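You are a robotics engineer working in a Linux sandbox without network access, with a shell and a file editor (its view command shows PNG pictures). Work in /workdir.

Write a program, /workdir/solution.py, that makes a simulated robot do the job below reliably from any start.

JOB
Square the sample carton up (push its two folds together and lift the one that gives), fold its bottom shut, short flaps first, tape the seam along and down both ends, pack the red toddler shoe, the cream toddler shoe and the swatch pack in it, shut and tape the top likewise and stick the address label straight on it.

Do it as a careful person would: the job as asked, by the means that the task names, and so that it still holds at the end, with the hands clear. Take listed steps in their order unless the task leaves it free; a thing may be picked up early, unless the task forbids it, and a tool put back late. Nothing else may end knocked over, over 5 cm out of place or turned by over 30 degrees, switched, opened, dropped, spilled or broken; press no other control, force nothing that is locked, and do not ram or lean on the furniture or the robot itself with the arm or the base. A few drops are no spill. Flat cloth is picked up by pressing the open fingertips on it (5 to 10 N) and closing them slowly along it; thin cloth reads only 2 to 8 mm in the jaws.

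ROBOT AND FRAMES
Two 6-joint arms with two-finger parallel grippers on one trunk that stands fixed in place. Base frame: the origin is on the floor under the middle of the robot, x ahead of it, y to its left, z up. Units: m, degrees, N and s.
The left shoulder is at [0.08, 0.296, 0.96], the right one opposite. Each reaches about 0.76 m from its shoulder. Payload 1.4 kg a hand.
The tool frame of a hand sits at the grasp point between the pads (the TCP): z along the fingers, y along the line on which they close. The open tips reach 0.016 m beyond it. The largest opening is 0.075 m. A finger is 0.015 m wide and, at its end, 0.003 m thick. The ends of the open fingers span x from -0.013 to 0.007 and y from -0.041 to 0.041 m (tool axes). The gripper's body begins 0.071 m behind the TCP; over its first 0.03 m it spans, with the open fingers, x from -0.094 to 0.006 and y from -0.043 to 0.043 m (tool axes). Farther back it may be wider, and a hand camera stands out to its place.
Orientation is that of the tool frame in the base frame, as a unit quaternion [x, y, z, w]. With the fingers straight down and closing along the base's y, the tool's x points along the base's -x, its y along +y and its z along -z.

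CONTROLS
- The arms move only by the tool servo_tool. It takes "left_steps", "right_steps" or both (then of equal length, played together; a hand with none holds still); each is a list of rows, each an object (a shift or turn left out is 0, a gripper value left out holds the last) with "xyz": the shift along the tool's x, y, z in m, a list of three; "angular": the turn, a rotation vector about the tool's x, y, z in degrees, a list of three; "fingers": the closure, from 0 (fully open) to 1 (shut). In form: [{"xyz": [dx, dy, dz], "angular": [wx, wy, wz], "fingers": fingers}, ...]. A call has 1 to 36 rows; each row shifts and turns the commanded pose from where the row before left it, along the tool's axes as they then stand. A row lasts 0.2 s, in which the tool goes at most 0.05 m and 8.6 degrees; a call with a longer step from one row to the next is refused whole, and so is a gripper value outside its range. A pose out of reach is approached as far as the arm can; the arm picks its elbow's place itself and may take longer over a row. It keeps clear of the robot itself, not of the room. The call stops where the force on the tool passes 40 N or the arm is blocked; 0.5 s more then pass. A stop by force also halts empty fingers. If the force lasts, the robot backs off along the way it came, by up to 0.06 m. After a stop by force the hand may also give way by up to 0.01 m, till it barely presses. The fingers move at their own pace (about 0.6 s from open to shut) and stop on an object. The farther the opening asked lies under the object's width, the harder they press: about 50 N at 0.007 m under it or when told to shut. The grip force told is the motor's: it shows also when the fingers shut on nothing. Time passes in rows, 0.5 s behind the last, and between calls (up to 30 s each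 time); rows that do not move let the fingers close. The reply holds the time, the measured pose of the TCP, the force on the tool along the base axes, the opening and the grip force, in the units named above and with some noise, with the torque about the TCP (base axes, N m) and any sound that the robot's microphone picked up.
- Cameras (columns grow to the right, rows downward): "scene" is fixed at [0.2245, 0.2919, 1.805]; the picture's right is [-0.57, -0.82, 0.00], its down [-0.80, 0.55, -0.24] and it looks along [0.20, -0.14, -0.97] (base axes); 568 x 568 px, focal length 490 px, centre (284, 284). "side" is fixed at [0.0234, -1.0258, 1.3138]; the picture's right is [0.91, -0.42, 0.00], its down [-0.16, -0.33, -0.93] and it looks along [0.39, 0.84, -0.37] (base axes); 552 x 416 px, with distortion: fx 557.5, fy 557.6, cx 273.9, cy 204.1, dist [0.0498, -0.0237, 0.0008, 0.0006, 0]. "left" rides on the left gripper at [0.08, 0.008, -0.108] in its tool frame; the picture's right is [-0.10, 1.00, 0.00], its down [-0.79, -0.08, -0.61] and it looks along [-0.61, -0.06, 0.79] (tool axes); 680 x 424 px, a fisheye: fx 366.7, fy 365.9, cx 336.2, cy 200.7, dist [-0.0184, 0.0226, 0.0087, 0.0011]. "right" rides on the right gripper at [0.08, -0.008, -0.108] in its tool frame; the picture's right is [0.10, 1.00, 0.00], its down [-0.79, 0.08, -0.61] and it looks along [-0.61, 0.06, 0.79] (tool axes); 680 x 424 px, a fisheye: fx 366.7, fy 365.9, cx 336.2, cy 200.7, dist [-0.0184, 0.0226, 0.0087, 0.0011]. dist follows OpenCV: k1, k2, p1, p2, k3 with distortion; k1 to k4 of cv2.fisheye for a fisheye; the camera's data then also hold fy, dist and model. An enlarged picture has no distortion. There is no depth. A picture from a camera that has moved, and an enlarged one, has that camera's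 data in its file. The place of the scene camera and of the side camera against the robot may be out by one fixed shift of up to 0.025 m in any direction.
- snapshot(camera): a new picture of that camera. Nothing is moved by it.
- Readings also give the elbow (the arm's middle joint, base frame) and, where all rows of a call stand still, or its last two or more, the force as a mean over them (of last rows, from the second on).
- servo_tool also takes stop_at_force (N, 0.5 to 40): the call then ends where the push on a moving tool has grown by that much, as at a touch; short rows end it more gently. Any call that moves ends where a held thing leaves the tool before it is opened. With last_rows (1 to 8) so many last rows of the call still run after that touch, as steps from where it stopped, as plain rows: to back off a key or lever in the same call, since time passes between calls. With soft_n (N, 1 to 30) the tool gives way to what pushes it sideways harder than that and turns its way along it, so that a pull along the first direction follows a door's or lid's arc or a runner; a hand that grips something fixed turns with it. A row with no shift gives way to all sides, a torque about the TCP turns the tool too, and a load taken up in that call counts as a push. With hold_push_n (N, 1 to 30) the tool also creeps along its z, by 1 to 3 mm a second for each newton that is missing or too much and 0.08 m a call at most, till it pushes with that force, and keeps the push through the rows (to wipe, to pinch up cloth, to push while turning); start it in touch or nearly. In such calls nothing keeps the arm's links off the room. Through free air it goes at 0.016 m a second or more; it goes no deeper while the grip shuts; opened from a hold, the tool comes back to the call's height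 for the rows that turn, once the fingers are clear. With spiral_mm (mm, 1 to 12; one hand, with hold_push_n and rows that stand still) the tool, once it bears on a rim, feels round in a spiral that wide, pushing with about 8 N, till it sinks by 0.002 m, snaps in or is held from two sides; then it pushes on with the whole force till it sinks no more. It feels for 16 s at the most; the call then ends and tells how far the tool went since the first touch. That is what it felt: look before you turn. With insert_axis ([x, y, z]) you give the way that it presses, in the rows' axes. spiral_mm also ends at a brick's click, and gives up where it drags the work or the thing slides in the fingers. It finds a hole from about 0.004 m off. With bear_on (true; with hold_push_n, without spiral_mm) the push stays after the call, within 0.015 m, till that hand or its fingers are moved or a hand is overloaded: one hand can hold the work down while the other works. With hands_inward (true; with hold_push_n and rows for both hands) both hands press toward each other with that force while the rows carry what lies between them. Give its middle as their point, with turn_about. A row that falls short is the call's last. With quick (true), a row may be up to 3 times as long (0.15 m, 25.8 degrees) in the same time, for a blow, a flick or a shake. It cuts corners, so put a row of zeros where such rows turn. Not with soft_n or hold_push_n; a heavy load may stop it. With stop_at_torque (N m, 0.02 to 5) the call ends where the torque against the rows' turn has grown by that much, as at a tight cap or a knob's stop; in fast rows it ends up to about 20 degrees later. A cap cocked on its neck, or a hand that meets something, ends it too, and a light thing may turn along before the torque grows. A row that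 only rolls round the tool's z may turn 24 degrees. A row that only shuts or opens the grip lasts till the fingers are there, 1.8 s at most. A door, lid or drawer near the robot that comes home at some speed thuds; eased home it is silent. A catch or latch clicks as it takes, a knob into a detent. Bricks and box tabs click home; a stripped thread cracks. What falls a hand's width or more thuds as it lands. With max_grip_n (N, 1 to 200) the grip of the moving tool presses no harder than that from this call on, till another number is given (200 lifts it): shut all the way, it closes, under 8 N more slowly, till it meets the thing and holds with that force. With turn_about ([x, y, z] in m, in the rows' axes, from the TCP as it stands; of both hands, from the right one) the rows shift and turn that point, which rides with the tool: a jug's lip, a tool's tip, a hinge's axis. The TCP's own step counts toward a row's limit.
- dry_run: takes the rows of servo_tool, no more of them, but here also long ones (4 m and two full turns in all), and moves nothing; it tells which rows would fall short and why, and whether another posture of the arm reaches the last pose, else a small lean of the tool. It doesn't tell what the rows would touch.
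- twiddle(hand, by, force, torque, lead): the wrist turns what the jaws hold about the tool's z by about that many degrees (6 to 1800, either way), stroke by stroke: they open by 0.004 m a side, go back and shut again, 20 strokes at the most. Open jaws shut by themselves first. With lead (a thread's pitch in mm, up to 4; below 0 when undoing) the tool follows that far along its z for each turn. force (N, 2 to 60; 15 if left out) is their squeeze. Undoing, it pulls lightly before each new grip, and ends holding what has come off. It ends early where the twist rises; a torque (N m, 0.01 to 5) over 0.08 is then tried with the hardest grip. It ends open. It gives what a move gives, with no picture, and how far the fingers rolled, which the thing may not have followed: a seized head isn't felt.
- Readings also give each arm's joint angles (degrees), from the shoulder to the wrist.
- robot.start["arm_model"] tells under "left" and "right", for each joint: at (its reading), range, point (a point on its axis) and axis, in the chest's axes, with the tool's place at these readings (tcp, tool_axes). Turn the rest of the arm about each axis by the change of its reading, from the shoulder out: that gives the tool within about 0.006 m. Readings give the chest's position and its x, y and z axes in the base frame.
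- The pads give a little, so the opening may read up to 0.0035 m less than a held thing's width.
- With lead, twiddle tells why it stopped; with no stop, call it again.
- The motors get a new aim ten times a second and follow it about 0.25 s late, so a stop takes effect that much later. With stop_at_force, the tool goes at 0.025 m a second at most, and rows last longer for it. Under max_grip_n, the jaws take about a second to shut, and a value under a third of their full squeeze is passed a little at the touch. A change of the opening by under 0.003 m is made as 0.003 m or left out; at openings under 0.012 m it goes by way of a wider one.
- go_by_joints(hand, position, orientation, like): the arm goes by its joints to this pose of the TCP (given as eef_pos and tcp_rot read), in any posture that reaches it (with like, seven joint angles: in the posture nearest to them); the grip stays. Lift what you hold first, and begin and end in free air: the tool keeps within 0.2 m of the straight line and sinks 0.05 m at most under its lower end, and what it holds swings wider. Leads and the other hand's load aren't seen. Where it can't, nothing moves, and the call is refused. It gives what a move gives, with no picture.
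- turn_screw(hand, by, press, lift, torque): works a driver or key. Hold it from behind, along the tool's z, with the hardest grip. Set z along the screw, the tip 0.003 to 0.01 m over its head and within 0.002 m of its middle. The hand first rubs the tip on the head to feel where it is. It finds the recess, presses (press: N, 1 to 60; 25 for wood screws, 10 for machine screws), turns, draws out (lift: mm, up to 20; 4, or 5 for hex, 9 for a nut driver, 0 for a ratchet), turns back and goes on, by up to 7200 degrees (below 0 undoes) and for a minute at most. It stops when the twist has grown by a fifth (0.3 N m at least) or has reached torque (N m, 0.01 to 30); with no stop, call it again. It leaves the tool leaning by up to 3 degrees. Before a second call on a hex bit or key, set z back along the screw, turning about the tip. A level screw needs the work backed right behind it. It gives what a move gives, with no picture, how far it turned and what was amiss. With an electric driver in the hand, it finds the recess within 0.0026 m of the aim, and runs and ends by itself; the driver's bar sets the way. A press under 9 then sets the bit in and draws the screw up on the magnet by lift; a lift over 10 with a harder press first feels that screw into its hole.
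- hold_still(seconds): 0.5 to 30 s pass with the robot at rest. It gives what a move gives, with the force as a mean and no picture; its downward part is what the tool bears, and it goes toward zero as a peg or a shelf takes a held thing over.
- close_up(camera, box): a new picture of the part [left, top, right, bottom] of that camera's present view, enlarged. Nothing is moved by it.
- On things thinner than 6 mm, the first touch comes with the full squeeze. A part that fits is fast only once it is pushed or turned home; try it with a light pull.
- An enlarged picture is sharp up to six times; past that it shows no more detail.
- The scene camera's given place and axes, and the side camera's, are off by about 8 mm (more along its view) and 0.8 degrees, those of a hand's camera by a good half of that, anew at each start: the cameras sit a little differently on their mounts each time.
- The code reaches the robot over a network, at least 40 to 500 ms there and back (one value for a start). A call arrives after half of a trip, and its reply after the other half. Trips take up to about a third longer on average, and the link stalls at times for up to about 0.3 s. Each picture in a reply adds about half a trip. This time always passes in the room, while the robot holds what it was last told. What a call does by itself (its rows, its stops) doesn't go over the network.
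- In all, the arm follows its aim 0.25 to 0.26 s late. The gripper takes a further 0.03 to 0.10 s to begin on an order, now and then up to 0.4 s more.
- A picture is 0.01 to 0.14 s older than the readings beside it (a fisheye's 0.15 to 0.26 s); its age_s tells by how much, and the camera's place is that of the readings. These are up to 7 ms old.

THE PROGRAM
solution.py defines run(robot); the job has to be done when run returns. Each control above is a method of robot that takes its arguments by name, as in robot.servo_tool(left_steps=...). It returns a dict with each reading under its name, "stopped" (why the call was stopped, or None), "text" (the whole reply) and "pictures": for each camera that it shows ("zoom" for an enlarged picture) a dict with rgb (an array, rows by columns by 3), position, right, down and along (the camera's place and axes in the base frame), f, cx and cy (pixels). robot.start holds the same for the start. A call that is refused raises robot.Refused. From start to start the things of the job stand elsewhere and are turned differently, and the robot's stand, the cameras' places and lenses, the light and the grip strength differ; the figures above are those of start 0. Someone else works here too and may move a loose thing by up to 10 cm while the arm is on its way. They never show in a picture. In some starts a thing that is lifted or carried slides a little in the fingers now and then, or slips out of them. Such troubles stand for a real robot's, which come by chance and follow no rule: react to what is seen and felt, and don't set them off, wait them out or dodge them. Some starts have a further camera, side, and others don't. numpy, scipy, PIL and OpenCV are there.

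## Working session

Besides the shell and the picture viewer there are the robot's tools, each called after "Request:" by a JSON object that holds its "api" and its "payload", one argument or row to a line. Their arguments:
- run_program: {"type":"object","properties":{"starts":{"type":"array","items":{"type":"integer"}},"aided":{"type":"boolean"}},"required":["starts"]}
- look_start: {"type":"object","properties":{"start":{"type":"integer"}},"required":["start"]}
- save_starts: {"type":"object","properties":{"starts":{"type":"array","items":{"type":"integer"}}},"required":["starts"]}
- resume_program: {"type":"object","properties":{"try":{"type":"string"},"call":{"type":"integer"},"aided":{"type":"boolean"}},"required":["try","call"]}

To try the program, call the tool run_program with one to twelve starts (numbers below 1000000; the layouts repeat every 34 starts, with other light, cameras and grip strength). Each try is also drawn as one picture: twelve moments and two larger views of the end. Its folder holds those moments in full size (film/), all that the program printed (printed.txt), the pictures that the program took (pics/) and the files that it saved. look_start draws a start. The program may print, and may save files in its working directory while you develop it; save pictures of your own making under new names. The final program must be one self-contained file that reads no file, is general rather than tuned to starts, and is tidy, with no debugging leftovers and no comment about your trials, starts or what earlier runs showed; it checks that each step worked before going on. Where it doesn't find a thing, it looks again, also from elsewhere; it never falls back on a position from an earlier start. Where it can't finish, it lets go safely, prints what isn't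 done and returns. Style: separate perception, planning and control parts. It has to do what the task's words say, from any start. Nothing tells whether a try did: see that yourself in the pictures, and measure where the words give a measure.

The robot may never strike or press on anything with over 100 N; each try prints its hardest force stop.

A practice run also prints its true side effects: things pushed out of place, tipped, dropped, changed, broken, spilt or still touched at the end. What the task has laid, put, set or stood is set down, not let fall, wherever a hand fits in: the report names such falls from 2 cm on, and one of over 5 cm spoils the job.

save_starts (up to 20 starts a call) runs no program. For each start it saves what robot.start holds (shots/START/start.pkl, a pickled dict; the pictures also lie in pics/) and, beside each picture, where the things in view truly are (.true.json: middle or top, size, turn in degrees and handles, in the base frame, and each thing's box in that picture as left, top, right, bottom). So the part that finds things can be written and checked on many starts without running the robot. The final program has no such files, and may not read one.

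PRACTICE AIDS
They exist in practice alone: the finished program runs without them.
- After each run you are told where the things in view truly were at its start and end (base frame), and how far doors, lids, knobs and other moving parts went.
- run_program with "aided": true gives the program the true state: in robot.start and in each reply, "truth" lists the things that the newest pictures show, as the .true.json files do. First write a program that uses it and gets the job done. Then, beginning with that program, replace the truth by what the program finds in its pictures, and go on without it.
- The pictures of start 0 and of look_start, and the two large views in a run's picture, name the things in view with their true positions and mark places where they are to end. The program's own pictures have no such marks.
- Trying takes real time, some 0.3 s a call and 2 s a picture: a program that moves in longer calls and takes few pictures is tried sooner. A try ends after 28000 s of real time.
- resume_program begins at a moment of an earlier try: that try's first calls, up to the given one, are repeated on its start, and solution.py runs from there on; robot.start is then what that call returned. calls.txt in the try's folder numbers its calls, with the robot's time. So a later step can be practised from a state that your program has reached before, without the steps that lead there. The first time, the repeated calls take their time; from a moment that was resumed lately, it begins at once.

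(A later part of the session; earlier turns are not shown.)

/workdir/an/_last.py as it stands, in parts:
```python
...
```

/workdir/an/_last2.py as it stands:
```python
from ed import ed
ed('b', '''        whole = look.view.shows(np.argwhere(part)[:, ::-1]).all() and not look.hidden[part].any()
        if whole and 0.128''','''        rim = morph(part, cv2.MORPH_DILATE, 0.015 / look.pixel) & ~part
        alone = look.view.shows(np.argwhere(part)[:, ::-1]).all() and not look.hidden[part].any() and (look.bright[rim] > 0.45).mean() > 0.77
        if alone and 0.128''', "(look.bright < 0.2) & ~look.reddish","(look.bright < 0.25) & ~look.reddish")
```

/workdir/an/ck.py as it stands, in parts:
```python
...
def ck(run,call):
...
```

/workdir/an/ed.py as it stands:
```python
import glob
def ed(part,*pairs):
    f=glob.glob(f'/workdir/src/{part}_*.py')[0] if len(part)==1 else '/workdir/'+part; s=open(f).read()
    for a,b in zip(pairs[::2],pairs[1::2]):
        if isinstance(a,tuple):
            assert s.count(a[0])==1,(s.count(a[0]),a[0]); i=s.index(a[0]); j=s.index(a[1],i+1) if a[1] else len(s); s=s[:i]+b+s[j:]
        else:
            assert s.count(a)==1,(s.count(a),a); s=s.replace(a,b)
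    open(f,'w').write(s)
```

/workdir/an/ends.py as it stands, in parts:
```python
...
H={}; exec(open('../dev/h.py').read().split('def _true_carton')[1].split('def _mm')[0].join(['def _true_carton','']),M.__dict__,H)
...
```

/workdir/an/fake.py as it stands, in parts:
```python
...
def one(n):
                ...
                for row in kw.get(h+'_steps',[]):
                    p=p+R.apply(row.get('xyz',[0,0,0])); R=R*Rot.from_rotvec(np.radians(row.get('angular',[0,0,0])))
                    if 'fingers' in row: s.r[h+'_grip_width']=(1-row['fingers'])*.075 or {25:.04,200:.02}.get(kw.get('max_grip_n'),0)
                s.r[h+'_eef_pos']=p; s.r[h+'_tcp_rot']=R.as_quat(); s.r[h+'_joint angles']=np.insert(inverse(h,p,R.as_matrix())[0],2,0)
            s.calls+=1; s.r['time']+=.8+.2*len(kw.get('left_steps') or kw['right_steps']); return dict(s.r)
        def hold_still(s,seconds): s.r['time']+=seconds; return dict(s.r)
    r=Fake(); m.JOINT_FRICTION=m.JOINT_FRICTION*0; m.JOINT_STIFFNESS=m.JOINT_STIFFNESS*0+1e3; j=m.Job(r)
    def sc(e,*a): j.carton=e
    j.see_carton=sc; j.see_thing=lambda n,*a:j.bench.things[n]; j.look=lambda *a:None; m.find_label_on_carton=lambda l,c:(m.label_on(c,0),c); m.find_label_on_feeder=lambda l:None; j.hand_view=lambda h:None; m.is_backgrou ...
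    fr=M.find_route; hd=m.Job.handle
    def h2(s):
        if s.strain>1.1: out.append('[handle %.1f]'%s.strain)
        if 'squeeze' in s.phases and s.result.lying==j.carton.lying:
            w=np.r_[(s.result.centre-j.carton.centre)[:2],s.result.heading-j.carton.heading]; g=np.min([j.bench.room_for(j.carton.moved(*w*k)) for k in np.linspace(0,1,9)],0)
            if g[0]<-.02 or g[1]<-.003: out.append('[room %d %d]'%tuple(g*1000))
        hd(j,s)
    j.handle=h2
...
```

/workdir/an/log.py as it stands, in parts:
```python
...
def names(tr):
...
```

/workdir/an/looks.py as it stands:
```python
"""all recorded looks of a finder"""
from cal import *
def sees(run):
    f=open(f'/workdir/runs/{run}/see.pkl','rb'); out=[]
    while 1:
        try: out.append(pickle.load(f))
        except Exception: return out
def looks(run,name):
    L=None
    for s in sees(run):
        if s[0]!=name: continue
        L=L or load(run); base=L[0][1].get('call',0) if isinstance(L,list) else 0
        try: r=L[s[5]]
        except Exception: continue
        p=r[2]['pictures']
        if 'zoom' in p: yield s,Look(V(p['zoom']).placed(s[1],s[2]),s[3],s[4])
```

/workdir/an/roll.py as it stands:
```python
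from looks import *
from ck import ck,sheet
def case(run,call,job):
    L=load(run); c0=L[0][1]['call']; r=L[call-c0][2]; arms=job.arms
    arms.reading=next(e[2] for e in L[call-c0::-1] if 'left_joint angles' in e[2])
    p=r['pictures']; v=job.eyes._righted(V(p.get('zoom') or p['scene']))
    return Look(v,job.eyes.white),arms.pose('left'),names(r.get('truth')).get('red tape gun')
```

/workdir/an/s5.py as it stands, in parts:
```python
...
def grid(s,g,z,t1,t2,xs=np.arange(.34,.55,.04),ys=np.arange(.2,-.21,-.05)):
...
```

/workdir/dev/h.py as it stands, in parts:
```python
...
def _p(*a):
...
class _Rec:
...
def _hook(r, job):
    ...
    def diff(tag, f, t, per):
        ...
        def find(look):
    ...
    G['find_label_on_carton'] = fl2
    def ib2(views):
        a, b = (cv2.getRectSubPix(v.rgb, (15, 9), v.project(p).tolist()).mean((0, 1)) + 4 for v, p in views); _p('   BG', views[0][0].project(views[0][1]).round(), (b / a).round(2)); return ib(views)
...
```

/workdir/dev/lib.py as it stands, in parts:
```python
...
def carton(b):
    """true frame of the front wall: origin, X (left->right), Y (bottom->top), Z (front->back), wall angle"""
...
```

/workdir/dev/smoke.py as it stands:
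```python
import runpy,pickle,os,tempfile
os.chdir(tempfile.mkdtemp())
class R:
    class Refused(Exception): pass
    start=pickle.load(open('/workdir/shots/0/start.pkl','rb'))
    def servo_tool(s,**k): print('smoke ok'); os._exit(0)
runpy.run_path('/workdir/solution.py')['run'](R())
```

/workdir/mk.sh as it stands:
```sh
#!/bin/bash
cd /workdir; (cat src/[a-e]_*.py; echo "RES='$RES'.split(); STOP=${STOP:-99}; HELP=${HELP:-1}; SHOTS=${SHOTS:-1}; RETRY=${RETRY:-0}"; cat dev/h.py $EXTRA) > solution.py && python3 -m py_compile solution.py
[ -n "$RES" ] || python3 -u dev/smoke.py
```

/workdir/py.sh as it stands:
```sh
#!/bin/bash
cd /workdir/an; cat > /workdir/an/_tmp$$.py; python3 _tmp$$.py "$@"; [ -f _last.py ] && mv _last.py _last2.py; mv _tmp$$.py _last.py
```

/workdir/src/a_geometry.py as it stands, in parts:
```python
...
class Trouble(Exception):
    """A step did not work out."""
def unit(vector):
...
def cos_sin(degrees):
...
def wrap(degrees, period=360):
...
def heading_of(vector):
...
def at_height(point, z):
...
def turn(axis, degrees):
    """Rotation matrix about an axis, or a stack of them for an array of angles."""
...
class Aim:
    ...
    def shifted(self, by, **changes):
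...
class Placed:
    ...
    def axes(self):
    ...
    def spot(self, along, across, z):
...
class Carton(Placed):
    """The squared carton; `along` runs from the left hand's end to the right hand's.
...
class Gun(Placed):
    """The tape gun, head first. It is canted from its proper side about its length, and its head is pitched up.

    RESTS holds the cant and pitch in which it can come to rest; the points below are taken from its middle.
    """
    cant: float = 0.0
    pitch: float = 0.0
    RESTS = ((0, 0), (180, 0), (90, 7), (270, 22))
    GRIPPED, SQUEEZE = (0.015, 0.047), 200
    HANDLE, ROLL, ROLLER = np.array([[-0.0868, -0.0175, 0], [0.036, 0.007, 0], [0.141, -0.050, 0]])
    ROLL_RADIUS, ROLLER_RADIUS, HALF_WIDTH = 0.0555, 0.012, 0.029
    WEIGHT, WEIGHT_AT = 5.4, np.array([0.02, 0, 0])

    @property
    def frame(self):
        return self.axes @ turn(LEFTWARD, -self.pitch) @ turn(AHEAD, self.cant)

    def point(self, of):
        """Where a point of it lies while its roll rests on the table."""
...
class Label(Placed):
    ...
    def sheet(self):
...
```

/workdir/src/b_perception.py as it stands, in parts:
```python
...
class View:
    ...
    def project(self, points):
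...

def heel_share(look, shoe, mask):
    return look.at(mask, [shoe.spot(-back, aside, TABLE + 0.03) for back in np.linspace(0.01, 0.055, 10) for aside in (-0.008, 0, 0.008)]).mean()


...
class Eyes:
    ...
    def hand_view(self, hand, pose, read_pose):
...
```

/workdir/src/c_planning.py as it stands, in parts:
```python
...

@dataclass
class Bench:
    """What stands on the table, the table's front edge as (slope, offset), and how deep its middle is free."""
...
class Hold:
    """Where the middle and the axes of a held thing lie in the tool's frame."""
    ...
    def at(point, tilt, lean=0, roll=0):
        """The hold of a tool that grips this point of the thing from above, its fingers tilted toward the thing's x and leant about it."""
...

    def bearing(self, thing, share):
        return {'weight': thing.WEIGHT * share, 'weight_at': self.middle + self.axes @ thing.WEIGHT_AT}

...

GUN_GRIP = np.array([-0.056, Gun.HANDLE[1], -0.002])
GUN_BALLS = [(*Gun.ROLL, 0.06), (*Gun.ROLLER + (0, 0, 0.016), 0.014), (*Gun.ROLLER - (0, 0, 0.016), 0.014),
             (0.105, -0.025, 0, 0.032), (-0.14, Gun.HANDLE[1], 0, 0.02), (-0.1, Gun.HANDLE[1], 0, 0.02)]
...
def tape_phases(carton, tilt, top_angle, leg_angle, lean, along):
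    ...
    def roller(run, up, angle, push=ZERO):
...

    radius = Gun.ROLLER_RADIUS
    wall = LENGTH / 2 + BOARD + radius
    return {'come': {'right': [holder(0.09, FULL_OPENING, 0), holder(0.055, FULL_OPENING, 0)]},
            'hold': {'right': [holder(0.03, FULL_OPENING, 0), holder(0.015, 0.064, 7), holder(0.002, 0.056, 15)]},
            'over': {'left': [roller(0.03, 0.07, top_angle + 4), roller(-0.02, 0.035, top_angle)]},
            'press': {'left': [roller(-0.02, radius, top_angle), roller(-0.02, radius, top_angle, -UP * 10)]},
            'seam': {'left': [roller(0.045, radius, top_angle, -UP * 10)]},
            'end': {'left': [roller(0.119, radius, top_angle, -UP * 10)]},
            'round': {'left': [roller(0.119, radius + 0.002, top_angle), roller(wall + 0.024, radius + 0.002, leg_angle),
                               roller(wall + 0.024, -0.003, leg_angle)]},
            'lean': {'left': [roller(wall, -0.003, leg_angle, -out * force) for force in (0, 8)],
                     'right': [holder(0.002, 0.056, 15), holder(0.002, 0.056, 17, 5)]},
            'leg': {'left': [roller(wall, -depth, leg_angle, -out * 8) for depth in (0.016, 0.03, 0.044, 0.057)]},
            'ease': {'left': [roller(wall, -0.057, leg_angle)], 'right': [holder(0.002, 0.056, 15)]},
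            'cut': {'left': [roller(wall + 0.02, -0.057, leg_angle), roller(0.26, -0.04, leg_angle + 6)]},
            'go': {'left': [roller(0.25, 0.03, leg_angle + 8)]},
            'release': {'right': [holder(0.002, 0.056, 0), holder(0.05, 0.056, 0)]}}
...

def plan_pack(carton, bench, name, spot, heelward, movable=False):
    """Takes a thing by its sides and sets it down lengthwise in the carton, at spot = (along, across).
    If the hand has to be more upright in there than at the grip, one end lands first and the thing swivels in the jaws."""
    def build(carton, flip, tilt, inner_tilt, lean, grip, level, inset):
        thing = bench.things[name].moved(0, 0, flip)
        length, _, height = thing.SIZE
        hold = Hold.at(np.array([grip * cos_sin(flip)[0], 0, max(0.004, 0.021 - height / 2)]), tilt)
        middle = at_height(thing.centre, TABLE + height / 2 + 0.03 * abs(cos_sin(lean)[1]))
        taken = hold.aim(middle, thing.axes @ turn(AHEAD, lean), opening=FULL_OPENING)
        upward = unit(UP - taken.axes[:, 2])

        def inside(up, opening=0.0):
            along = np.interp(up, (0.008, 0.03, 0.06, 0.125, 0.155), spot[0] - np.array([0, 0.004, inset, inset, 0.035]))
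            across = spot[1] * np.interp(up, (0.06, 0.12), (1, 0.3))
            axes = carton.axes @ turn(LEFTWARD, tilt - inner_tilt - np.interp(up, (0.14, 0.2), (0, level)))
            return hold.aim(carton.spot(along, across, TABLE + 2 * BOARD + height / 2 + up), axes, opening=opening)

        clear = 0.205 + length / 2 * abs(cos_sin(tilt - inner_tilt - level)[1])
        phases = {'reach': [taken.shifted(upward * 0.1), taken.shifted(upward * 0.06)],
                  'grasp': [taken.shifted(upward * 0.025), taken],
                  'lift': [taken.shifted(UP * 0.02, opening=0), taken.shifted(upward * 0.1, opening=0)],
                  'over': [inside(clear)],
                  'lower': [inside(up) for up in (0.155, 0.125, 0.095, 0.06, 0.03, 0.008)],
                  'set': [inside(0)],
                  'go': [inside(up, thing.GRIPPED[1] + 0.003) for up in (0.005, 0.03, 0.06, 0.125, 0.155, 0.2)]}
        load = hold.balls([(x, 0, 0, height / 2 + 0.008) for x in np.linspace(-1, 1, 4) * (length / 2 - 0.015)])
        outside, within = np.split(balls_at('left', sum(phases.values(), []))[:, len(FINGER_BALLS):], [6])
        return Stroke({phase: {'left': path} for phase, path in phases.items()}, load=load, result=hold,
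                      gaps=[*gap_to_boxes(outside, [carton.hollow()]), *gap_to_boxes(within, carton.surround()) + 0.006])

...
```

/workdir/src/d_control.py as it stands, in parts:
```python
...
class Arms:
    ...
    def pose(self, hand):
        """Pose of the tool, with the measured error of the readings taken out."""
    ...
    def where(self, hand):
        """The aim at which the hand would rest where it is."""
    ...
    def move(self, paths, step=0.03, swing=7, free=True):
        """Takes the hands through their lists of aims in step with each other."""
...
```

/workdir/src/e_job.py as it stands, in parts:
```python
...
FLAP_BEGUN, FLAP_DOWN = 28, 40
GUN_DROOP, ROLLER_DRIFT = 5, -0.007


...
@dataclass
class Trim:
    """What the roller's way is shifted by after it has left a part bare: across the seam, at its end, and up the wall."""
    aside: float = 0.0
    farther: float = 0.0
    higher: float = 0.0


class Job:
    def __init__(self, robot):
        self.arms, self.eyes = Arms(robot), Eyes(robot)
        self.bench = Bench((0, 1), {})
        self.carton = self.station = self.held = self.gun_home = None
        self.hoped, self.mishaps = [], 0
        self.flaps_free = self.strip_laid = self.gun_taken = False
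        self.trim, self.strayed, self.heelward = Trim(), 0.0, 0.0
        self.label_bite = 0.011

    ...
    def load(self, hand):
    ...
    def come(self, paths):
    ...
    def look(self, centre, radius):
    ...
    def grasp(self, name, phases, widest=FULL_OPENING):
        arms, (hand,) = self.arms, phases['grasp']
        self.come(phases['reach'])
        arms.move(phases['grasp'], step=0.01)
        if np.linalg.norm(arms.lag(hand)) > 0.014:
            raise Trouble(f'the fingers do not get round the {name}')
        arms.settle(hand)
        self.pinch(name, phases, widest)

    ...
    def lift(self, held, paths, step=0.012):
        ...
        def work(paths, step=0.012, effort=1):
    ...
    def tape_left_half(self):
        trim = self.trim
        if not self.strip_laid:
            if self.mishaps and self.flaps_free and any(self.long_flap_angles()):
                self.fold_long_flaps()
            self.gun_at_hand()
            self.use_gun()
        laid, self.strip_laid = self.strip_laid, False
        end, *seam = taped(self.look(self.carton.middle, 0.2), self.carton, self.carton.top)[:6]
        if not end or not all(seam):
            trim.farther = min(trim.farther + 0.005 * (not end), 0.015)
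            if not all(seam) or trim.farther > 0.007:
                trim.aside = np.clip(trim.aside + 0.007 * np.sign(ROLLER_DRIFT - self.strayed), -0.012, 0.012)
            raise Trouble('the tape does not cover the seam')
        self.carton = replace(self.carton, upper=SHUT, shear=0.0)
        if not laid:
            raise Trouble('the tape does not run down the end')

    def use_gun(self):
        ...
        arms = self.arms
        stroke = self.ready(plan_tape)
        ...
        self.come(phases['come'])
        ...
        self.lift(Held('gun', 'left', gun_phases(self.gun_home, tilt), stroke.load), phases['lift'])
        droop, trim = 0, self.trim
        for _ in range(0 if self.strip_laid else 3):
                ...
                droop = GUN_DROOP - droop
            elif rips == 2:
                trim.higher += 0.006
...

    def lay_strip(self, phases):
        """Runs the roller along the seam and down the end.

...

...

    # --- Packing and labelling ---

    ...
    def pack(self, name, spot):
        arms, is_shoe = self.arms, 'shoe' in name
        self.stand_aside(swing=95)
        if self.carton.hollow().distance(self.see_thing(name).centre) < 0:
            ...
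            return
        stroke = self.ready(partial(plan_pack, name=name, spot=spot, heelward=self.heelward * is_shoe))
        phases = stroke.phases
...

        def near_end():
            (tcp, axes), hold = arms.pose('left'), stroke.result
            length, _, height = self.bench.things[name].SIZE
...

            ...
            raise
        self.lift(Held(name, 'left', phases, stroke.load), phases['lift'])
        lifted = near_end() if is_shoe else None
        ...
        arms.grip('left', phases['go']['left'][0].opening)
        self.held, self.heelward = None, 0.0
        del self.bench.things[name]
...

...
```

View /workdir/pics/a.png

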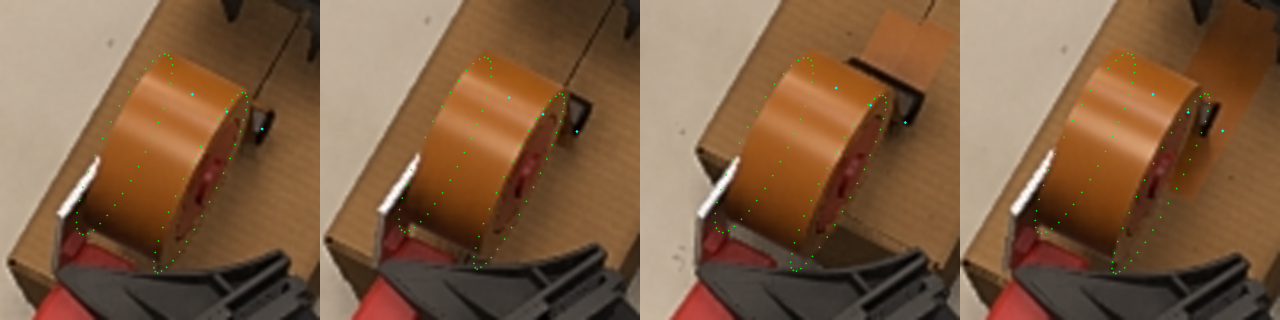

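```bash
cd /workdir && cat >> an/roll.py <<'E'
def hview(run,call,job,hand='right'):
    L=load(run); c0=L[0][1]['call']; r=L[call-c0][2]; arms=job.arms
    arms.reading=next(e[2] for e in L[call-c0::-1] if 'left_joint angles' in e[2])
    class R:
        def snapshot(s,camera): p=r['pictures'][hand]; return {'pictures':{hand:{**p,'rgb':cv2.imdecode(p['rgb'],1)}}}
    job.eyes.robot=R(); return job.hand_view(hand),arms.pose('left')
E
grep "SEE carton" runs/070_start120/trace.txt; ./py.sh <<'E'
from roll import *
job=ck('070_start120',105); ims=[]; print(job.carton)
S=[s for s in sees('070_start120') if s[0]=='carton']
for call in (124,128,198,202):
    v,(tcp,R)=hview('070_start120',call,job); h=Hold.at(GUN_GRIP,21); o=tcp+R@h.middle; F=R@h.axes
    c=[Carton(**s[7][1]) for s in S if s[5]<call]; c=c[-1] if c else job.carton
    im=v.rgb.copy()
    for q in v.project(o+np.array([Gun.ROLLER+UP*z for z in (-.025,0,.025)])@F.T): cv2.circle(im,tuple(q.astype(int).tolist()),2,(0,255,255),-1)
    for q in v.project([c.spot(a,b,c.top) for a in np.linspace(-.12,.12,13) for b in (-.0886,0,.0886)]): cv2.circle(im,tuple(q.astype(int).tolist()),1,(0,255,0),-1)
    ims.append(im); print((v.origin-c.spot(0,0,c.top))@c.axes,(o+F@Gun.ROLLER-c.spot(0,0,c.top))@c.axes)
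sheet(ims,2,(680,424))
E
cd an; python3 - <<'E'
import re
from ends import *
L=load('070_start120'); c0=L[0][1]['call']; T={}
for i,e in enumerate(L):
    t=names(e[2].get('truth')); T.update(t)
    if i+c0 in (125,129,133,199,203,207):
        c=H['_true_carton'](T,set(t)); g=t['red tape gun']; h=wrap(heading_of(c[2][:,0])+90,180)-90
        a=90-(math.degrees(math.asin(min(1,np.diff(g['foot_top_z'])[0]/.3315)))-22.15); cs=cos_sin(a)
        r=g['centre']+yaw(g['yaw'])@[.141*cs[1]-.05*cs[0],0,-.141*cs[0]-.05*cs[1]]
        print(i+c0,(((r-c[1])@yaw(h)-[0,0,.0523])*1000).round(),c[1].round(3),round(h,1))
E
```

```text
   SEE carton 0.2s [404 -113] -95.9 err [7 -2] -0.5  
   SEE carton 0.2s [407 -122] -33.4 err [8 -3] -0.9  
   SEE carton 0.2s [404 -125] 61.2 err [6 -2] -0.2  
   SEE carton 0.2s [404 -117] 83.7 err [7 -2] -0.7  
   SEE carton 0.2s [404 -117] -96.1 err [7 -2] -0.6  
Carton(centre=array([ 0.4064, -0.1144,  0.74  ]), heading=np.float64(-95.49198180639925), upper=(90, 50, 50), lower=(0, 0, 0), lying=False, shear=np.float64(1.0566271264929858))
[0.2259 0.0081 0.0502] [0.0218 0.0022 0.033 ]
[0.2259 0.0081 0.0502] [ 0.0161 -0.      0.004 ]
[-0.2298 -0.0064  0.0517] [-0.0224 -0.0016  0.038 ]
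[-0.2298 -0.0067  0.0516] [-0.0174  0.0016  0.0041]
125 [22.  3. 31.] [ 0.397 -0.112  0.876] -95.2
129 [22.  4. 13.] [ 0.397 -0.112  0.876] -95.2
133 [-37.   1.  13.] [ 0.397 -0.112  0.876] -95.2
199 [23. 10. 36.] [ 0.398 -0.115  0.876] -95.6
203 [23.  8. 12.] [ 0.398 -0.115  0.876] -95.5
207 [-35.   6.  12.] [ 0.398 -0.115  0.876] -95.5
```

View /workdir/pics/a.png

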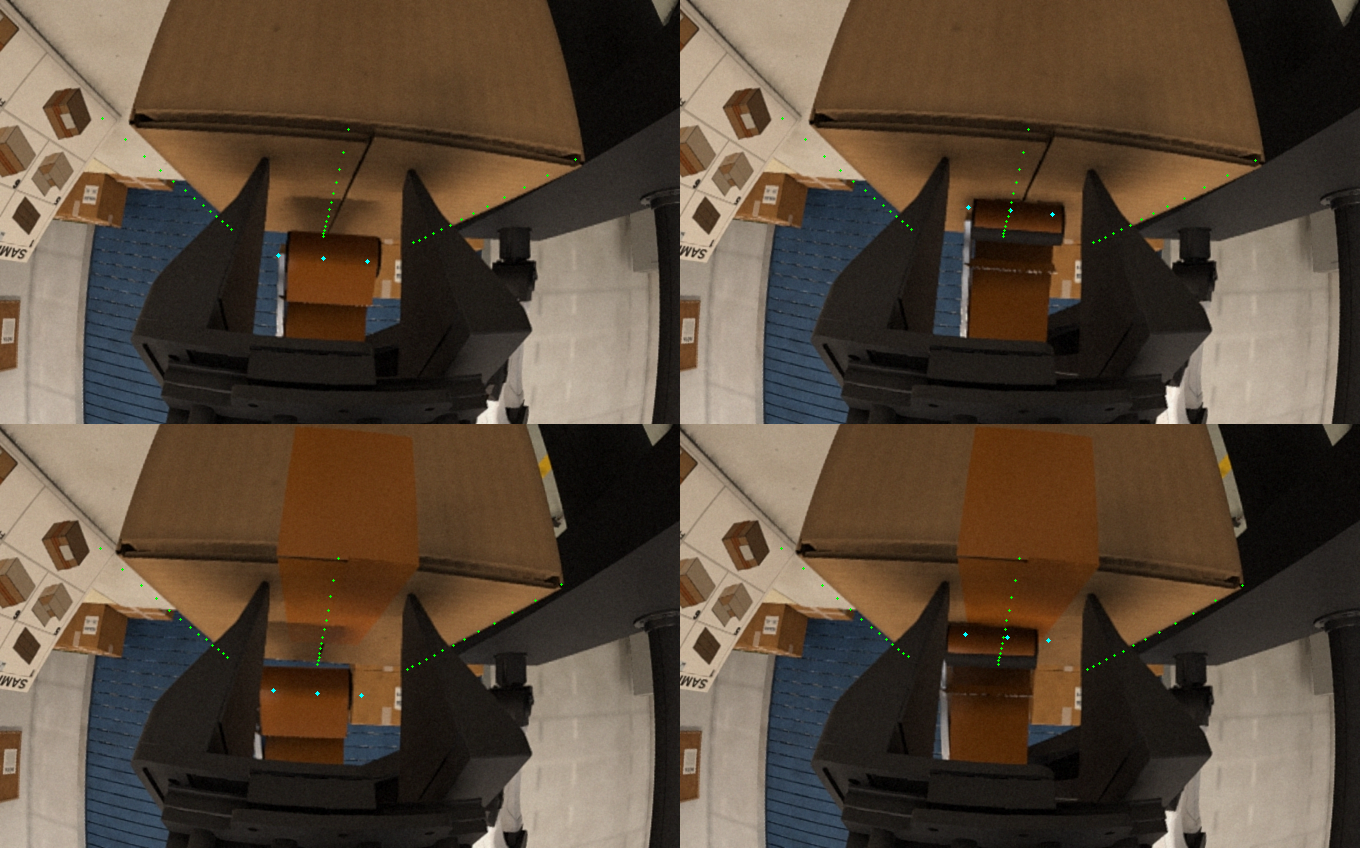

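```bash
cd /workdir && cat >> an/roll.py <<'E'
def roll_fit(look, middle, axes, full=False):
    hub = middle + axes @ Gun.ROLL
    spokes = turn(UP, np.arange(0, 360, 5)) @ AHEAD
    spokes = spokes[spokes @ axes.T @ unit(look.view.origin - hub) > 0.3]
    rims = np.vstack([spokes * Gun.ROLL_RADIUS + UP * side for side in (-0.024, 0.024)])
    shifts, slopes = (grid.ravel() for grid in np.meshgrid(np.arange(-0.015, 0.015, 0.0005), np.arange(-0.13, 0.13, 0.01)))
    points = hub + rims @ axes.T + (shifts[:, None] + slopes[:, None] * rims[:, 0])[..., None] * axes[:, 2]
    steps = [look.at(image, points + axes[:, 2] * 0.0012) - look.at(image, points - axes[:, 2] * 0.0012) for image in (np.log(look.bright) / 2, look.red, look.yellow)]
    sharpness = np.tanh(np.linalg.norm(steps, axis=0) / 0.2).mean(1)
    best = sharpness.argmax()
    return shifts[best], slopes[best], sharpness[best], np.median(sharpness)
E
./py.sh <<'E'
from roll import *
job=ck('070_start120',105)
for call in (125,129,133,199,203,207):
    lk,(tcp,R),g=case('070_start120',call,job); h=Hold.at(GUN_GRIP,21); o=tcp+R@h.middle; F=R@h.axes
    s,k,b,m=roll_fit(lk,o,F); print(call,round(s*1000,1),round(np.degrees(k),1),'roller',round((s+k*.105)*1000,1),round(b,2),round(m,2),F[:,2]@job.carton.across)
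E
```

```text
125 3.0 -0.6 roller 2.0 0.72 0.34 -0.9999961780675579
129 1.0 -2.3 roller -3.2 0.66 0.33 -0.9999761452480758
133 2.5 -3.4 roller -3.8 0.68 0.31 -0.9999251619258654
199 -3.5 -3.4 roller -9.8 0.73 0.37 -0.9997795961268255
203 -5.5 -3.4 roller -11.8 0.7 0.36 -0.9998294197457769
207 -4.0 -5.7 roller -14.5 0.67 0.33 -0.9995322274965354
```

```bash
cd /workdir && ./py.sh <<'E'
import pickle,numpy as np
np.set_printoptions(precision=1,suppress=True,linewidth=160)
R=pickle.load(open('ends.pkl','rb')); print(len(R),sorted({s['run'][:2] for s in R}))
G=[s for s in R if len(s['calls'])>3 and all(c[2] is not None for c in s['calls'][:3])]
e=np.array([s['calls'][2][2][0] for s in G]); ls=np.array([s['calls'][1][1][0] for s in G]); lp=np.array([s['calls'][0][1][0] for s in G]); st=np.array([s['calls'][0][2][0] for s in G])
k=np.polyfit(ls,e,1); print('e',e.mean(),e.std(),'lag',ls.mean(),ls.std(),k,(e-np.polyval(k,ls)).std(), 'start',st.mean(),st.std(),st.max())
for i in range(9):
    A=np.array([[*s['calls'][i][2],*s['calls'][i][1],s['calls'][i][4]] for s in G if len(s['calls'])==9 and s['calls'][i][2] is not None]); print(i,len(A),A.mean(0),A.std(0))
print('fails'); 
for s in R:
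    c=s['calls']; r=sum(x[4] for x in c[4:])
    if s.get('msg','-')!='-' or r<3: print(s['run'],s.get('msg','')[:22],' '.join('%d/%d/%d%s'%(*x[2],'*'*x[4]) if x[2] is not None else '?' for x in c))
E
```

```text
155 ['62', '64', '68']
e 100.82379078033145 8.76796718497432 lag 5.578840547915513 4.1616974518652885 [ -1.6 109.9] 5.584251392514566 start -22.87418650718834 3.9920035313271 -10.951584217397073
0 45 [-22.5  -0.5  11.7  -1.1   2.1   4.7   1. ] [3.7 5.2 0.5 1.9 2.2 2.9 0.2]
1 45 [37.1 -4.1 11.8  1.8  6.   4.8  1.8] [3.6 5.8 0.4 2.  1.5 2.6 0.5]
2 45 [107.1  -1.5  11.7   2.6   7.1   5.1   1.9] [5.2 5.7 0.5 2.7 1.7 2.9 0.3]
3 45 [157.4   1.4 -10.5  -1.8   0.1  -0.8   0. ] [3.3 5.9 2.9 1.6 1.9 1.8 0.2]
4 45 [136.4  -0.4 -11.8   1.5   1.2  -3.5   0.9] [0.6 6.6 3.7 2.9 3.3 2.7 0.3]
5 45 [136.7   0.4 -19.2   1.9  -1.   -8.9   0.5] [0.6 6.2 3.6 3.  3.2 2.9 0.5]
6 45 [136.7  -1.1 -32.7   2.   -0.7  -9.    0.6] [0.6 6.  4.  2.9 2.8 2.8 0.5]
7 45 [136.7  -2.  -46.8   1.9  -0.1  -8.4   0.9] [0.6 6.2 4.2 3.  2.8 3.1 0.2]
8 45 [136.7  -2.8 -61.9   1.9   1.3  -6.2   0.2] [0.6 6.3 7.7 3.1 2.9 5.5 0.4]
fails
62:100  -26/9/12* 31/11/12** 93/10/11** 156/16/-14 137/15/-20 136/15/-19* 137/20/-27 137/19/-36 137/16/-50 138/16/-64
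62:100 the tape does not cove -23/-1/12* 29/-2/12** 94/1/12** 152/7/-14 137/4/-25* 137/4/-19* 136/6/-27* 136/7/-37 136/5/-50* 136/4/-63*
62:100 the tape does not cove -22/-4/12* 29/-9/12** 94/-6/12** 153/0/-15 136/-4/-25* 136/-3/-16* 137/0/-24* 136/0/-34 137/-2/-48* 136/-2/-62*
62:102 the tape does not cove -28/-8/12* 30/-15/11 99/-12/12* 154/-6/-11 136/-4/-15* 137/-3/-23* 137/-8/-37 136/-10/-51* 136/-11/-62
62:89  -23/5/12* 22/-5/10** 85/5/10** 149/17/-24 138/15/-37* 137/16/-27 137/15/-35 137/14/-48* 138/12/-60 138/12/-74
62:89  -26/9/11* 22/0/11** 86/7/10** 147/21/-7 137/22/-18 137/18/-11 136/16/-20 137/16/-33 136/14/-47* 137/14/-59
62:89 the tape does not cove -24/-4/10* 23/-15/10* 85/-5/10* 152/8/-20 138/6/-30* 138/3/-22 138/3/-32 137/1/-45* 137/0/-57 137/0/-71
62:89  -24/5/12* 26/1/11** 92/5/10** 152/21/-15 137/18/-29 137/17/-19* 136/17/-28 136/16/-40* 137/16/-53 137/16/-66
62:89  -26/10/12* 25/5/11** 93/11/11** 153/24/-8 137/22/-20 138/19/-11 137/17/-20 136/17/-33 136/16/-45 136/16/-59
62:89 the tape does not cove -26/-5/11* 23/-6/10** 84/-2/10** 150/10/-18 138/8/-27* 138/7/-20* 137/4/-31* 138/5/-44* 137/4/-55 138/3/-69
62:89  -25/13/12* 26/11/11** 91/17/11** 152/31/-15 138/28/-30 137/26/-21 136/26/-29 137/25/-39 137/25/-53 137/24/-66
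62:89 the tape does not cove -23/3/10* 27/-4/10** 89/2/10** 156/16/-16 138/13/-27* 138/12/-20* 138/13/-26* 137/12/-37 137/11/-52* 137/11/-64
62:89  -23/9/12* 28/4/10** 92/10/10** 155/21/-21 137/20/-34 137/20/-27 137/19/-33 136/18/-45 136/18/-59 136/20/-70
62:89 the tape does not cove -20/-1/11* 29/-6/10* 90/-3/11** 154/13/-15 138/9/-27* 137/7/-17* 137/6/-27* 138/6/-39 138/4/-52* 138/4/-65
62:89  -27/13/11* 27/9/10** 89/16/10** 153/28/-15 137/26/-30 137/26/-25 137/27/-32 137/25/-43 137/25/-55 137/25/-69
62:89  -25/0/11* 26/-5/10** 86/4/11** 155/17/-17 138/13/-31* 138/13/-23 137/11/-30 137/10/-42* 138/8/-55 138/9/-68
62:89 the tape does not cove -23/0/10* 26/-4/10** 86/4/11** 152/17/-13 137/16/-24* 138/15/-17* 137/15/-24* 137/15/-36 136/13/-48* 137/14/-62
62:89  -23/8/11* 26/5/10** 92/11/10** 154/25/-19 137/20/-32 137/19/-25 137/20/-31 137/20/-43 136/20/-55 136/19/-67
62:89  -22/-3/10* 27/-5/10** 88/-2/10** 155/14/-21 138/8/-31* 139/7/-24 137/8/-33 137/7/-41* 137/6/-56 137/7/-68
62:89  -24/10/11* 26/1/11** 90/8/11** 152/21/-16 136/17/-30* 137/17/-21 135/16/-28 136/15/-41* 136/14/-51 136/14/-66
62:89  -23/10/12* 24/0/11** 88/10/11** 152/24/-10 137/20/-24 137/18/-15 136/19/-23 135/18/-34 136/16/-46* 136/15/-59
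62:89 the tape does not cove -24/-4/11* 27/-12/10* 85/-8/9 154/9/-13* 137/5/-26* 137/5/-19* 136/4/-24* 137/3/-37 137/3/-50* 136/1/-63
62:89  -27/13/11* 24/9/11** 88/15/11** 150/28/-17 137/27/-34 137/25/-26 136/22/-33 137/21/-45 137/21/-58 137/21/-71
62:89 the tape does not cove -25/-2/11* 22/-10/10* 82/-4/9* 151/13/-18 137/11/-29* 138/8/-21* 137/8/-31* 137/7/-43* 137/7/-58 137/7/-70
62:89  -28/11/11* 24/7/11** 87/15/11** 151/29/-17 138/26/-33 138/24/-23 137/24/-31 137/23/-43 136/21/-57 137/21/-69
62:89  -24/-1/10* 23/-11/10* 85/0/9* 152/14/-17 137/10/-30* 137/10/-22 137/8/-25 137/9/-38 136/6/-52* 137/8/-65
62:89 the tape does not cove -25/0/11* 24/-8/10** 86/2/10** 151/17/-12 137/13/-25* 137/11/-16* 136/11/-23* 137/10/-34 137/10/-47* 136/10/-62
62:89  -28/9/11* 22/7/11** 85/10/10** 149/26/-19 137/22/-31 137/23/-22 136/20/-31 136/20/-43 136/19/-55 136/18/-67
62:89  -23/0/10* 25/-11/9* 86/-3/10* 153/13/-20 138/7/-33* 138/7/-25 137/8/-30 137/6/-40* 137/6/-54 136/4/-68
62:89 the tape does not cove -26/-2/11* 24/-7/10** 85/-3/10** 152/13/-13 137/11/-26* 138/9/-18* 137/11/-24* 137/9/-36 136/8/-47* 137/6/-61
62:89  -28/10/11* 24/8/10** 87/11/11** 149/27/-18 137/23/-33 137/24/-26 136/21/-31 136/20/-45 136/20/-57 137/19/-69
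62:89  -24/0/11* 20/-9/10* 82/-2/10** 149/14/-17 137/11/-29* 137/9/-22 136/9/-28 137/8/-39 137/7/-52* 137/6/-65
62:89 the tape does not cove -29/-4/10* 21/-7/10** 81/0/10** 148/13/-11 137/14/-24* 137/11/-14* 137/9/-22* 136/8/-33 137/7/-47* 137/6/-61
62:89  -24/4/11* 25/2/10** 88/7/10** 151/20/-20 137/15/-35* 137/13/-26 136/14/-31 136/13/-43* 136/12/-58 136/12/-70
62:89 the bottom GivenUp(Tro -23/5/11* 24/-1/11** 89/7/10** 150/21/-10 137/18/-23* 136/16/-13* 136/16/-20 136/15/-31* 137/12/-45* 136/12/-58
64:104  -20/-2/11* 39/-5/11** 111/-3/11** 157/0/-4 96/-38/16 93/-43/21 157/4/-6
64:106 the tape does not cove -27/-1/11* 25/-4/11** 95/0/11** 151/0/-12 136/-2/-27* 136/0/-17* 136/-1/-24* 136/-2/-38 135/-2/-51* 136/-2/-65
64:106 what the fingers held  -22/0/11* 29/-3/11** 104/0/11** 154/1/-10 136/-2/-15* 136/-2/-15 136/0/-21* 136/0/-32 136/-2/-51* 136/-4/-70*
64:109 what the fingers held  -18/4/12* 32/-6/12* 103/0/11** 158/4/-11 136/-1/-16* 136/-1/-14 136/0/-19* 136/0/-35 138/-3/-63** 137/-2/-79*
64:110 what the fingers held  -27/0/11* 26/-4/11** 99/0/10** 148/-1/-12 136/2/-20* 137/2/-14* 136/1/-26* 137/1/-41* 136/0/-55 136/-1/-67
64:111  -24/15/10 39/13/11 109/14/10 152/15/-3 91/-22/14* 88/-24/19 153/22/-5
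64:111  -23/14/11 38/12/11 108/15/11 153/12/-16 138/16/-18 138/16/-22 138/11/-39 138/9/-53* 137/5/-86
68:116  -18/-7/11* 41/-12/11* 115/-9/11** 159/-11/-4 136/-13/-3 136/-11/-10* 136/-12/-24* 135/-15/-37 136/-14/-50
68:116  -20/-8/11* 40/-10/12** 116/-9/11** 160/-11/-1 99/-46/18 96/-54/23 160/-1/-2
68:116 the tape does not run  -19/-5/12* 39/-12/11* 112/-10/11** 159/-9/-12 136/-16/-14 135/-11/-19* 135/-12/-33 136/-15/-47 136/-15/-59
68:116 the roller has left th -17/-5/12* 48/-5/11** 177/-43/-124**
68:116 the roller has left th -10/-1/11* 48/-4/12** 181/-47/-133**
68:117  -19/5/10* 39/-1/11** 108/-1/11** 158/0/-3 96/-31/16 93/-38/20 154/2/-5
```

```bash
cd /workdir && ./py.sh <<'E'
from ed import ed
ed('b', '''def heel_share(look, shoe, mask):''', '''def find_held_gun(look, middle, axes):
    """By the two rims of its roll: how far the gun has drooped in the fingers from this pose, and how far it lies to the side."""
    spokes = turn(UP, np.arange(0, 360, 5)) @ AHEAD
    spokes = spokes[spokes @ axes.T @ unit(look.view.origin - middle) > 0.3]
    rims = Gun.ROLL + np.vstack([spokes * Gun.ROLL_RADIUS + UP * side for side in (-0.024, 0.024)])
    droops, slides = np.array(list(itertools.product(np.arange(-8, 16, 0.5), np.arange(-0.016, 0.016, 0.0005)))).T
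    offsets = slides[:, None] - np.sin(np.radians(droops))[:, None] * (rims - Gun.GRIP)[:, 0]
    points, step = middle + rims @ axes.T + offsets[..., None] * axes[:, 2], 0.0012 * axes[:, 2]
    contrasts = [look.at(image, points + step) - look.at(image, points - step) for image in (np.log(look.bright) / 2, look.red, look.yellow)]
    sharpness = np.tanh(np.linalg.norm(contrasts, axis=0) / 0.2).mean(1) - (droops / 60) ** 2 - (slides / 0.06) ** 2
    best = sharpness.argmax()
    return (droops[best], slides[best] * axes[:, 2]) if sharpness[best] > 0.45 else (0.0, ZERO)


def heel_share(look, shoe, mask):''')
ed('a', '''    HANDLE, ROLL, ROLLER = np.array([[-0.0868, -0.0175, 0], [0.036, 0.007, 0], [0.141, -0.050, 0]])
''','''    HANDLE, GRIP, ROLL, ROLLER = np.array([[-0.0868, -0.0175, 0], [-0.056, -0.0175, -0.002], [0.036, 0.007, 0], [0.141, -0.050, 0]])
''')
s=open('../src/c_planning.py').read().replace("GUN_GRIP = np.array([-0.056, Gun.HANDLE[1], -0.002])\n","").replace('GUN_GRIP','Gun.GRIP'); open('../src/c_planning.py','w').write(s)
ed('c', '''            'ease': {'left': [roller(wall, -0.057, leg_angle)], 'right\'''', '''            'ease': {'left': [roller(wall, -0.057, leg_angle)], 'right\'''')
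ed('e', 'GUN_DROOP, ROLLER_DRIFT = 5, -0.007\n', 'SWAYS = (0, 0.007, -0.007, 0.012, -0.012)\n',
('class Trim:', 'class Job'), '''class Trim:
    """What a way is shifted by after it has gone amiss: to either side in turn, farther on, and higher up."""
    sways: int = 0
    farther: float = 0.0
    higher: float = 0.0

    @property
    def aside(self):
        return SWAYS[self.sways % len(SWAYS)]


''', "self.trim, self.strayed, self.heelward = Trim(), 0.0, 0.0\n        self.label_bite = 0.011", "self.roller_trim, self.grasp_trim, self.label_bite = Trim(), Trim(), 0.011",
"        trim = self.trim\n        if not self.strip_laid:", "        trim = self.roller_trim\n        if not self.strip_laid:",
('            trim.farther = min(', "            raise Trouble('the tape does not cover"), '''            trim.farther = min(trim.farther + 0.005 * (not end), 0.012)
            trim.sways += not all(seam) or trim.farther > 0.007
''',
('        droop, trim = 0, self.trim', '            elif rips == 2'), '''        trim = self.roller_trim
        for _ in range(0 if self.strip_laid else 3):
            self.come(make_phases(tilt)['over'])
            middle, axes = Hold.at(Gun.GRIP, tilt).pose(*arms.pose('left'))
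            droop, slide = find_held_gun(self.look(middle + axes @ Gun.ROLL, 0.11), middle, axes)
            tilt += droop
            rips = self.lay_strip(make_phases(tilt), self.carton.across * trim.aside - slide)
            if rips is None:
                trim.higher -= 0.009
            elif rips < 2:
                trim.sways += 1
''',
('    def lay_strip(self, phases):', '    # --- Packing and'), '''    def lay_strip(self, phases, offset):
        """Runs the roller along the seam and down the end.

        Tells how often tape was heard to unroll on the way down, or None if the roller met the end too high and ran back over it.
        """
        arms, trim, out, across = self.arms, self.roller_trim, -self.carton.along, self.carton.across
        lead, rise, heard = 0.0, 0.0, ''

        def roll(paths, shift=ZERO, most_lag=0.035):
            nonlocal lead, heard
            arms.work({**paths, 'left': [aim.shifted(offset + shift + across * lead + UP * rise) for aim in paths['left']]}, 0.006, 3)
            lead, heard = np.clip(0.4 * lead + 0.6 * arms.lag('left') @ across, -0.012, 0.012), heard + arms.heard
            if np.linalg.norm(arms.lag('left')) > most_lag:
                trim.farther -= 0.007
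                raise Trouble('the roller has left the carton')

        def rips():
            return heard[heard.find('rip'):].split('snap')[0].count('rip')

        arms.move({'left': [phases['over']['left'][-1].shifted(offset)]}, step=0.006)
        roll(phases['press'])
        roll(phases['seam'])
        roll(phases['end'], out * (trim.farther + np.clip(arms.lag('left') @ out, -0.015, 0.015)))
        self.flaps_free &= rips() < 2
        rise = trim.higher - arms.lag('left')[2].clip(-0.012, 0.012)
        roll(phases['round'])
        heard = ''
        roll(phases['lean'], most_lag=math.inf)
        overrun, sunk = np.linalg.norm(arms.lag('left')) > 0.03, arms.lag('left')[2]
        if overrun:
            arms.work({'left': [arms.where('left')]})
            roll(phases['round'])
        else:
            if sunk > 0.001:
                roll({'left': phases['lean']['left'][-1:]}, UP * min(sunk + 0.003, 0.012))
            for aim in phases['leg']['left']:
                roll({'left': [aim]})
            if rips() == 2:
                roll({'left': phases['leg']['left'][-1:]}, -UP * 0.011)
        arms.work(phases['ease'])
        arms.work(phases['cut'], 0.015)
        arms.move(phases['go'], step=0.02)
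        return None if overrun else rips()

''',
"        arms, is_shoe = self.arms, 'shoe' in name\n", "        arms, trim, is_shoe = self.arms, self.grasp_trim, 'shoe' in name\n",
"heelward=self.heelward * is_shoe))", "heelward=trim.farther * is_shoe, aside=trim.aside))",
('''            (tcp, axes), hold = arms.pose('left'), stroke.result''', '''        self.lift(Held(name'''), '''            (middle, axes), (length, _, height) = stroke.result.pose(*arms.pose('left')), self.bench.things[name].SIZE
            return self.hand_view('left'), middle + axes @ (0.022 - length / 2, 0, -height / 2)

        try:
            self.grasp(name, phases)
        except Missed:
            trim.farther = min(trim.farther + 0.006, 0.012)
            raise
        except Stubbed:
            trim.sways += 1
            raise
''', "self.held, self.heelward = None, 0.0", "self.held, self.grasp_trim = None, Trim()",
"raise Trouble(f'the fingers do not get round the {name}')", "raise Stubbed(f'the fingers do not get round the {name}')",
'''@dataclass
class Held:''', '''class Stubbed(Trouble):
    """A finger has come down on the thing that it was to pass."""


@dataclass
class Held:''')
ed('c', "'end': {'left': [roller(0.119,", "'end': {'left': [roller(0.117,", "[roller(0.119, radius + 0.002", "[roller(0.117, radius + 0.002",
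"def plan_pack(carton, bench, name, spot, heelward, movable=False):", "def plan_pack(carton, bench, name, spot, heelward, sway, movable=False):",
"middle = at_height(thing.centre, TABLE", "middle = bench.things[name].spot(0, sway, TABLE",
'''    def bearing(self, thing, share):''', '''    def pose(self, tcp, axes):
        """The thing's middle and axes at this pose of the tool."""
        return tcp + axes @ self.middle, axes @ self.axes

    def bearing(self, thing, share):''')
ed('e',"aside=trim.aside))","sway=trim.aside))")
E
grep -n "GUN_GRIP\|heelward\|\.trim\|strayed" src/*.py dev/h.py dev/smoke.py an/fake.py | cut -c1-150; grep -B3 -A12 "do not get round" runs/068_start121/trace.txt | grep -E "SEE swatch|GRASP|PLAN|!!" | cut -c1-100
```

```text
src/c_planning.py:746:def plan_pack(carton, bench, name, spot, heelward, sway, movable=False):
src/c_planning.py:777:                         lean=(-22, 0, 22, 3), grip=np.subtract(bench.things[name].GRIPS, heelward), level=(0, 0, 25),
src/e_job.py:704:        stroke = self.ready(partial(plan_pack, name=name, spot=spot, heelward=trim.farther * is_shoe, sway=trim.aside))
243  628s grasp.GRASP              l[2 4 -24] b:-,-,-,- t:-,0,-,-  
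!! Trying again: the fingers do not get round the swatch pack.
   SEE swatch pack [578 441] 50.1 err [4 -4] -1.9  
   PLAN strain 0.04
254  659s grasp.GRASP              l[-6 -5 -21] b:-,-,-,- t:-,0,-,-  
!! Trying again: the fingers do not get round the swatch pack.
   SEE swatch pack [578 441] 50.1 err [4 -4] -1.9  
   PLAN strain 0.04
265  689s grasp.GRASP              l[-6 -3 -15] b:-,-,-,- t:-,0,-,-  
!! Trying again: the fingers do not get round the swatch pack.
   SEE swatch pack [580 441] 49.7 err [4 -4] -0.3  
   PLAN strain 0.04
276  720s grasp.GRASP              l[-3 -3 -14] b:-,-,-,- t:-,0,-,-  
!! Trying again: the fingers do not get round the swatch pack.
   SEE swatch pack [581 441] 49.6 err [4 -3] -0.4  
   PLAN strain 0.04
287  750s grasp.GRASP              l[-4 -4 -14] b:-,-,-,- t:-,0,-,-  
!! Trying again: the fingers do not get round the swatch pack.
   SEE swatch pack [582 441] 49.6 err [4 -3] -0.4  
   PLAN strain 0.04
296  778s grasp.GRASP              l[-3 -4 -5] b:-,-,-,- t:-,0,-,-  
```

```bash
cd /workdir && ./py.sh <<'E'
from ed import ed
ed('e', "self.flaps_free &= rips() < 2", "self.flaps_free &= heard.count('rip') < 2", """        arms.work(phases['ease'])
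        arms.work(phases['cut']""", """        roll(phases['ease'])
        arms.work(phases['cut']""")
ed('dev/h.py', "    def ib2(views):", '''    fh = G['find_held_gun']
    def fh2(look, m, a):
        d, s = fh(look, m, a); _p('   HELD droop %.1f slide %.1f' % (d, s @ a[:, 2] * 1000)); _pk.dump(('held', look.view.origin, look.view.axes, *look.args, m, a, vars(job.carton)), seef); seef.flush(); return d, s
    G['find_held_gun'] = fh2
    def ib2(views):''')
E
sed -i 's/m.is_background=lambda v:False/m.is_background=lambda v:False; m.find_held_gun=lambda *a:(0,m.ZERO)/' an/fake.py; cat dev/smoke.py | head -30; python3 an/lint.py | tail -5; HELP=0 SHOTS=0 RETRY=1 ./mk.sh | tail -5
```

```text
import runpy,pickle,os,tempfile
os.chdir(tempfile.mkdtemp())
class R:
    class Refused(Exception): pass
    start=pickle.load(open('/workdir/shots/0/start.pkl','rb'))
    def servo_tool(s,**k): print('smoke ok'); os._exit(0)
runpy.run_path('/workdir/solution.py')['run'](R())
Counter({130: 63, 140: 12, 150: 1}) 2834
smoke ok
```

```bash
cd /workdir && cat an/fake.py | cut -c1-260 | tail -22; cd an && timeout 500 python3 fake.py 5 2>&1 | tail -8 | cut -c1-400
```

```text
    def r2(p):
        s=m.Job.ready(j,p)
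        if s.strain>1: out.append('[strain %.1f]'%s.strain)
        return s
    j.ready=r2
    def fr2(*a):
        w=fr(*a)
        if w[1]>.003: out.append('[route %s %d]'%(a[0][0],w[1]*1000))
        z=forward(a[0],w[0])[0][:,2]
        if len(a[4]) and z.max()>max(z[0],z[-1])+.07: out.append('[high %s %.2f]'%(j.held.name[:3],z.max()))
        return w
    m.find_route=fr2
    j.stand_aside(swing=70)
    for a in m.SIGHTS: j.come(m.plan_sight(cv(flat),j.bench,*a).phases['come'])
    j.stand_aside(swing=95); j.carton=cv(flat); j.bench=m.Bench(bench.edge,{k:cv(v) for k,v in bench.things.items()}); j.gun_home=j.bench.things['gun']; t0=time.time()
    for i,(name,step) in list(enumerate(j.steps()))[1:]:
        out.append('%d:'%i)
        try: step()
        except m.Trouble as e: out.append('TROUBLE %s'%e); break
    out=[o for o,p in zip(out,out[1:]+[':']) if not(o[-1]==p[-1]==':')]
    return '%d cpu %d calls %d t %d '%(n,time.time()-t0,r.calls,r.r['time'])+' '.join(out)
pmap(one,[int(a) for a in sys.argv[1:]] or range(34))
5 cpu 40 calls 348 t 1218 3: [strain 1.0] 5: [room -23 77] [room -23 79] 9: [room -22 60] [room -22 65]
```

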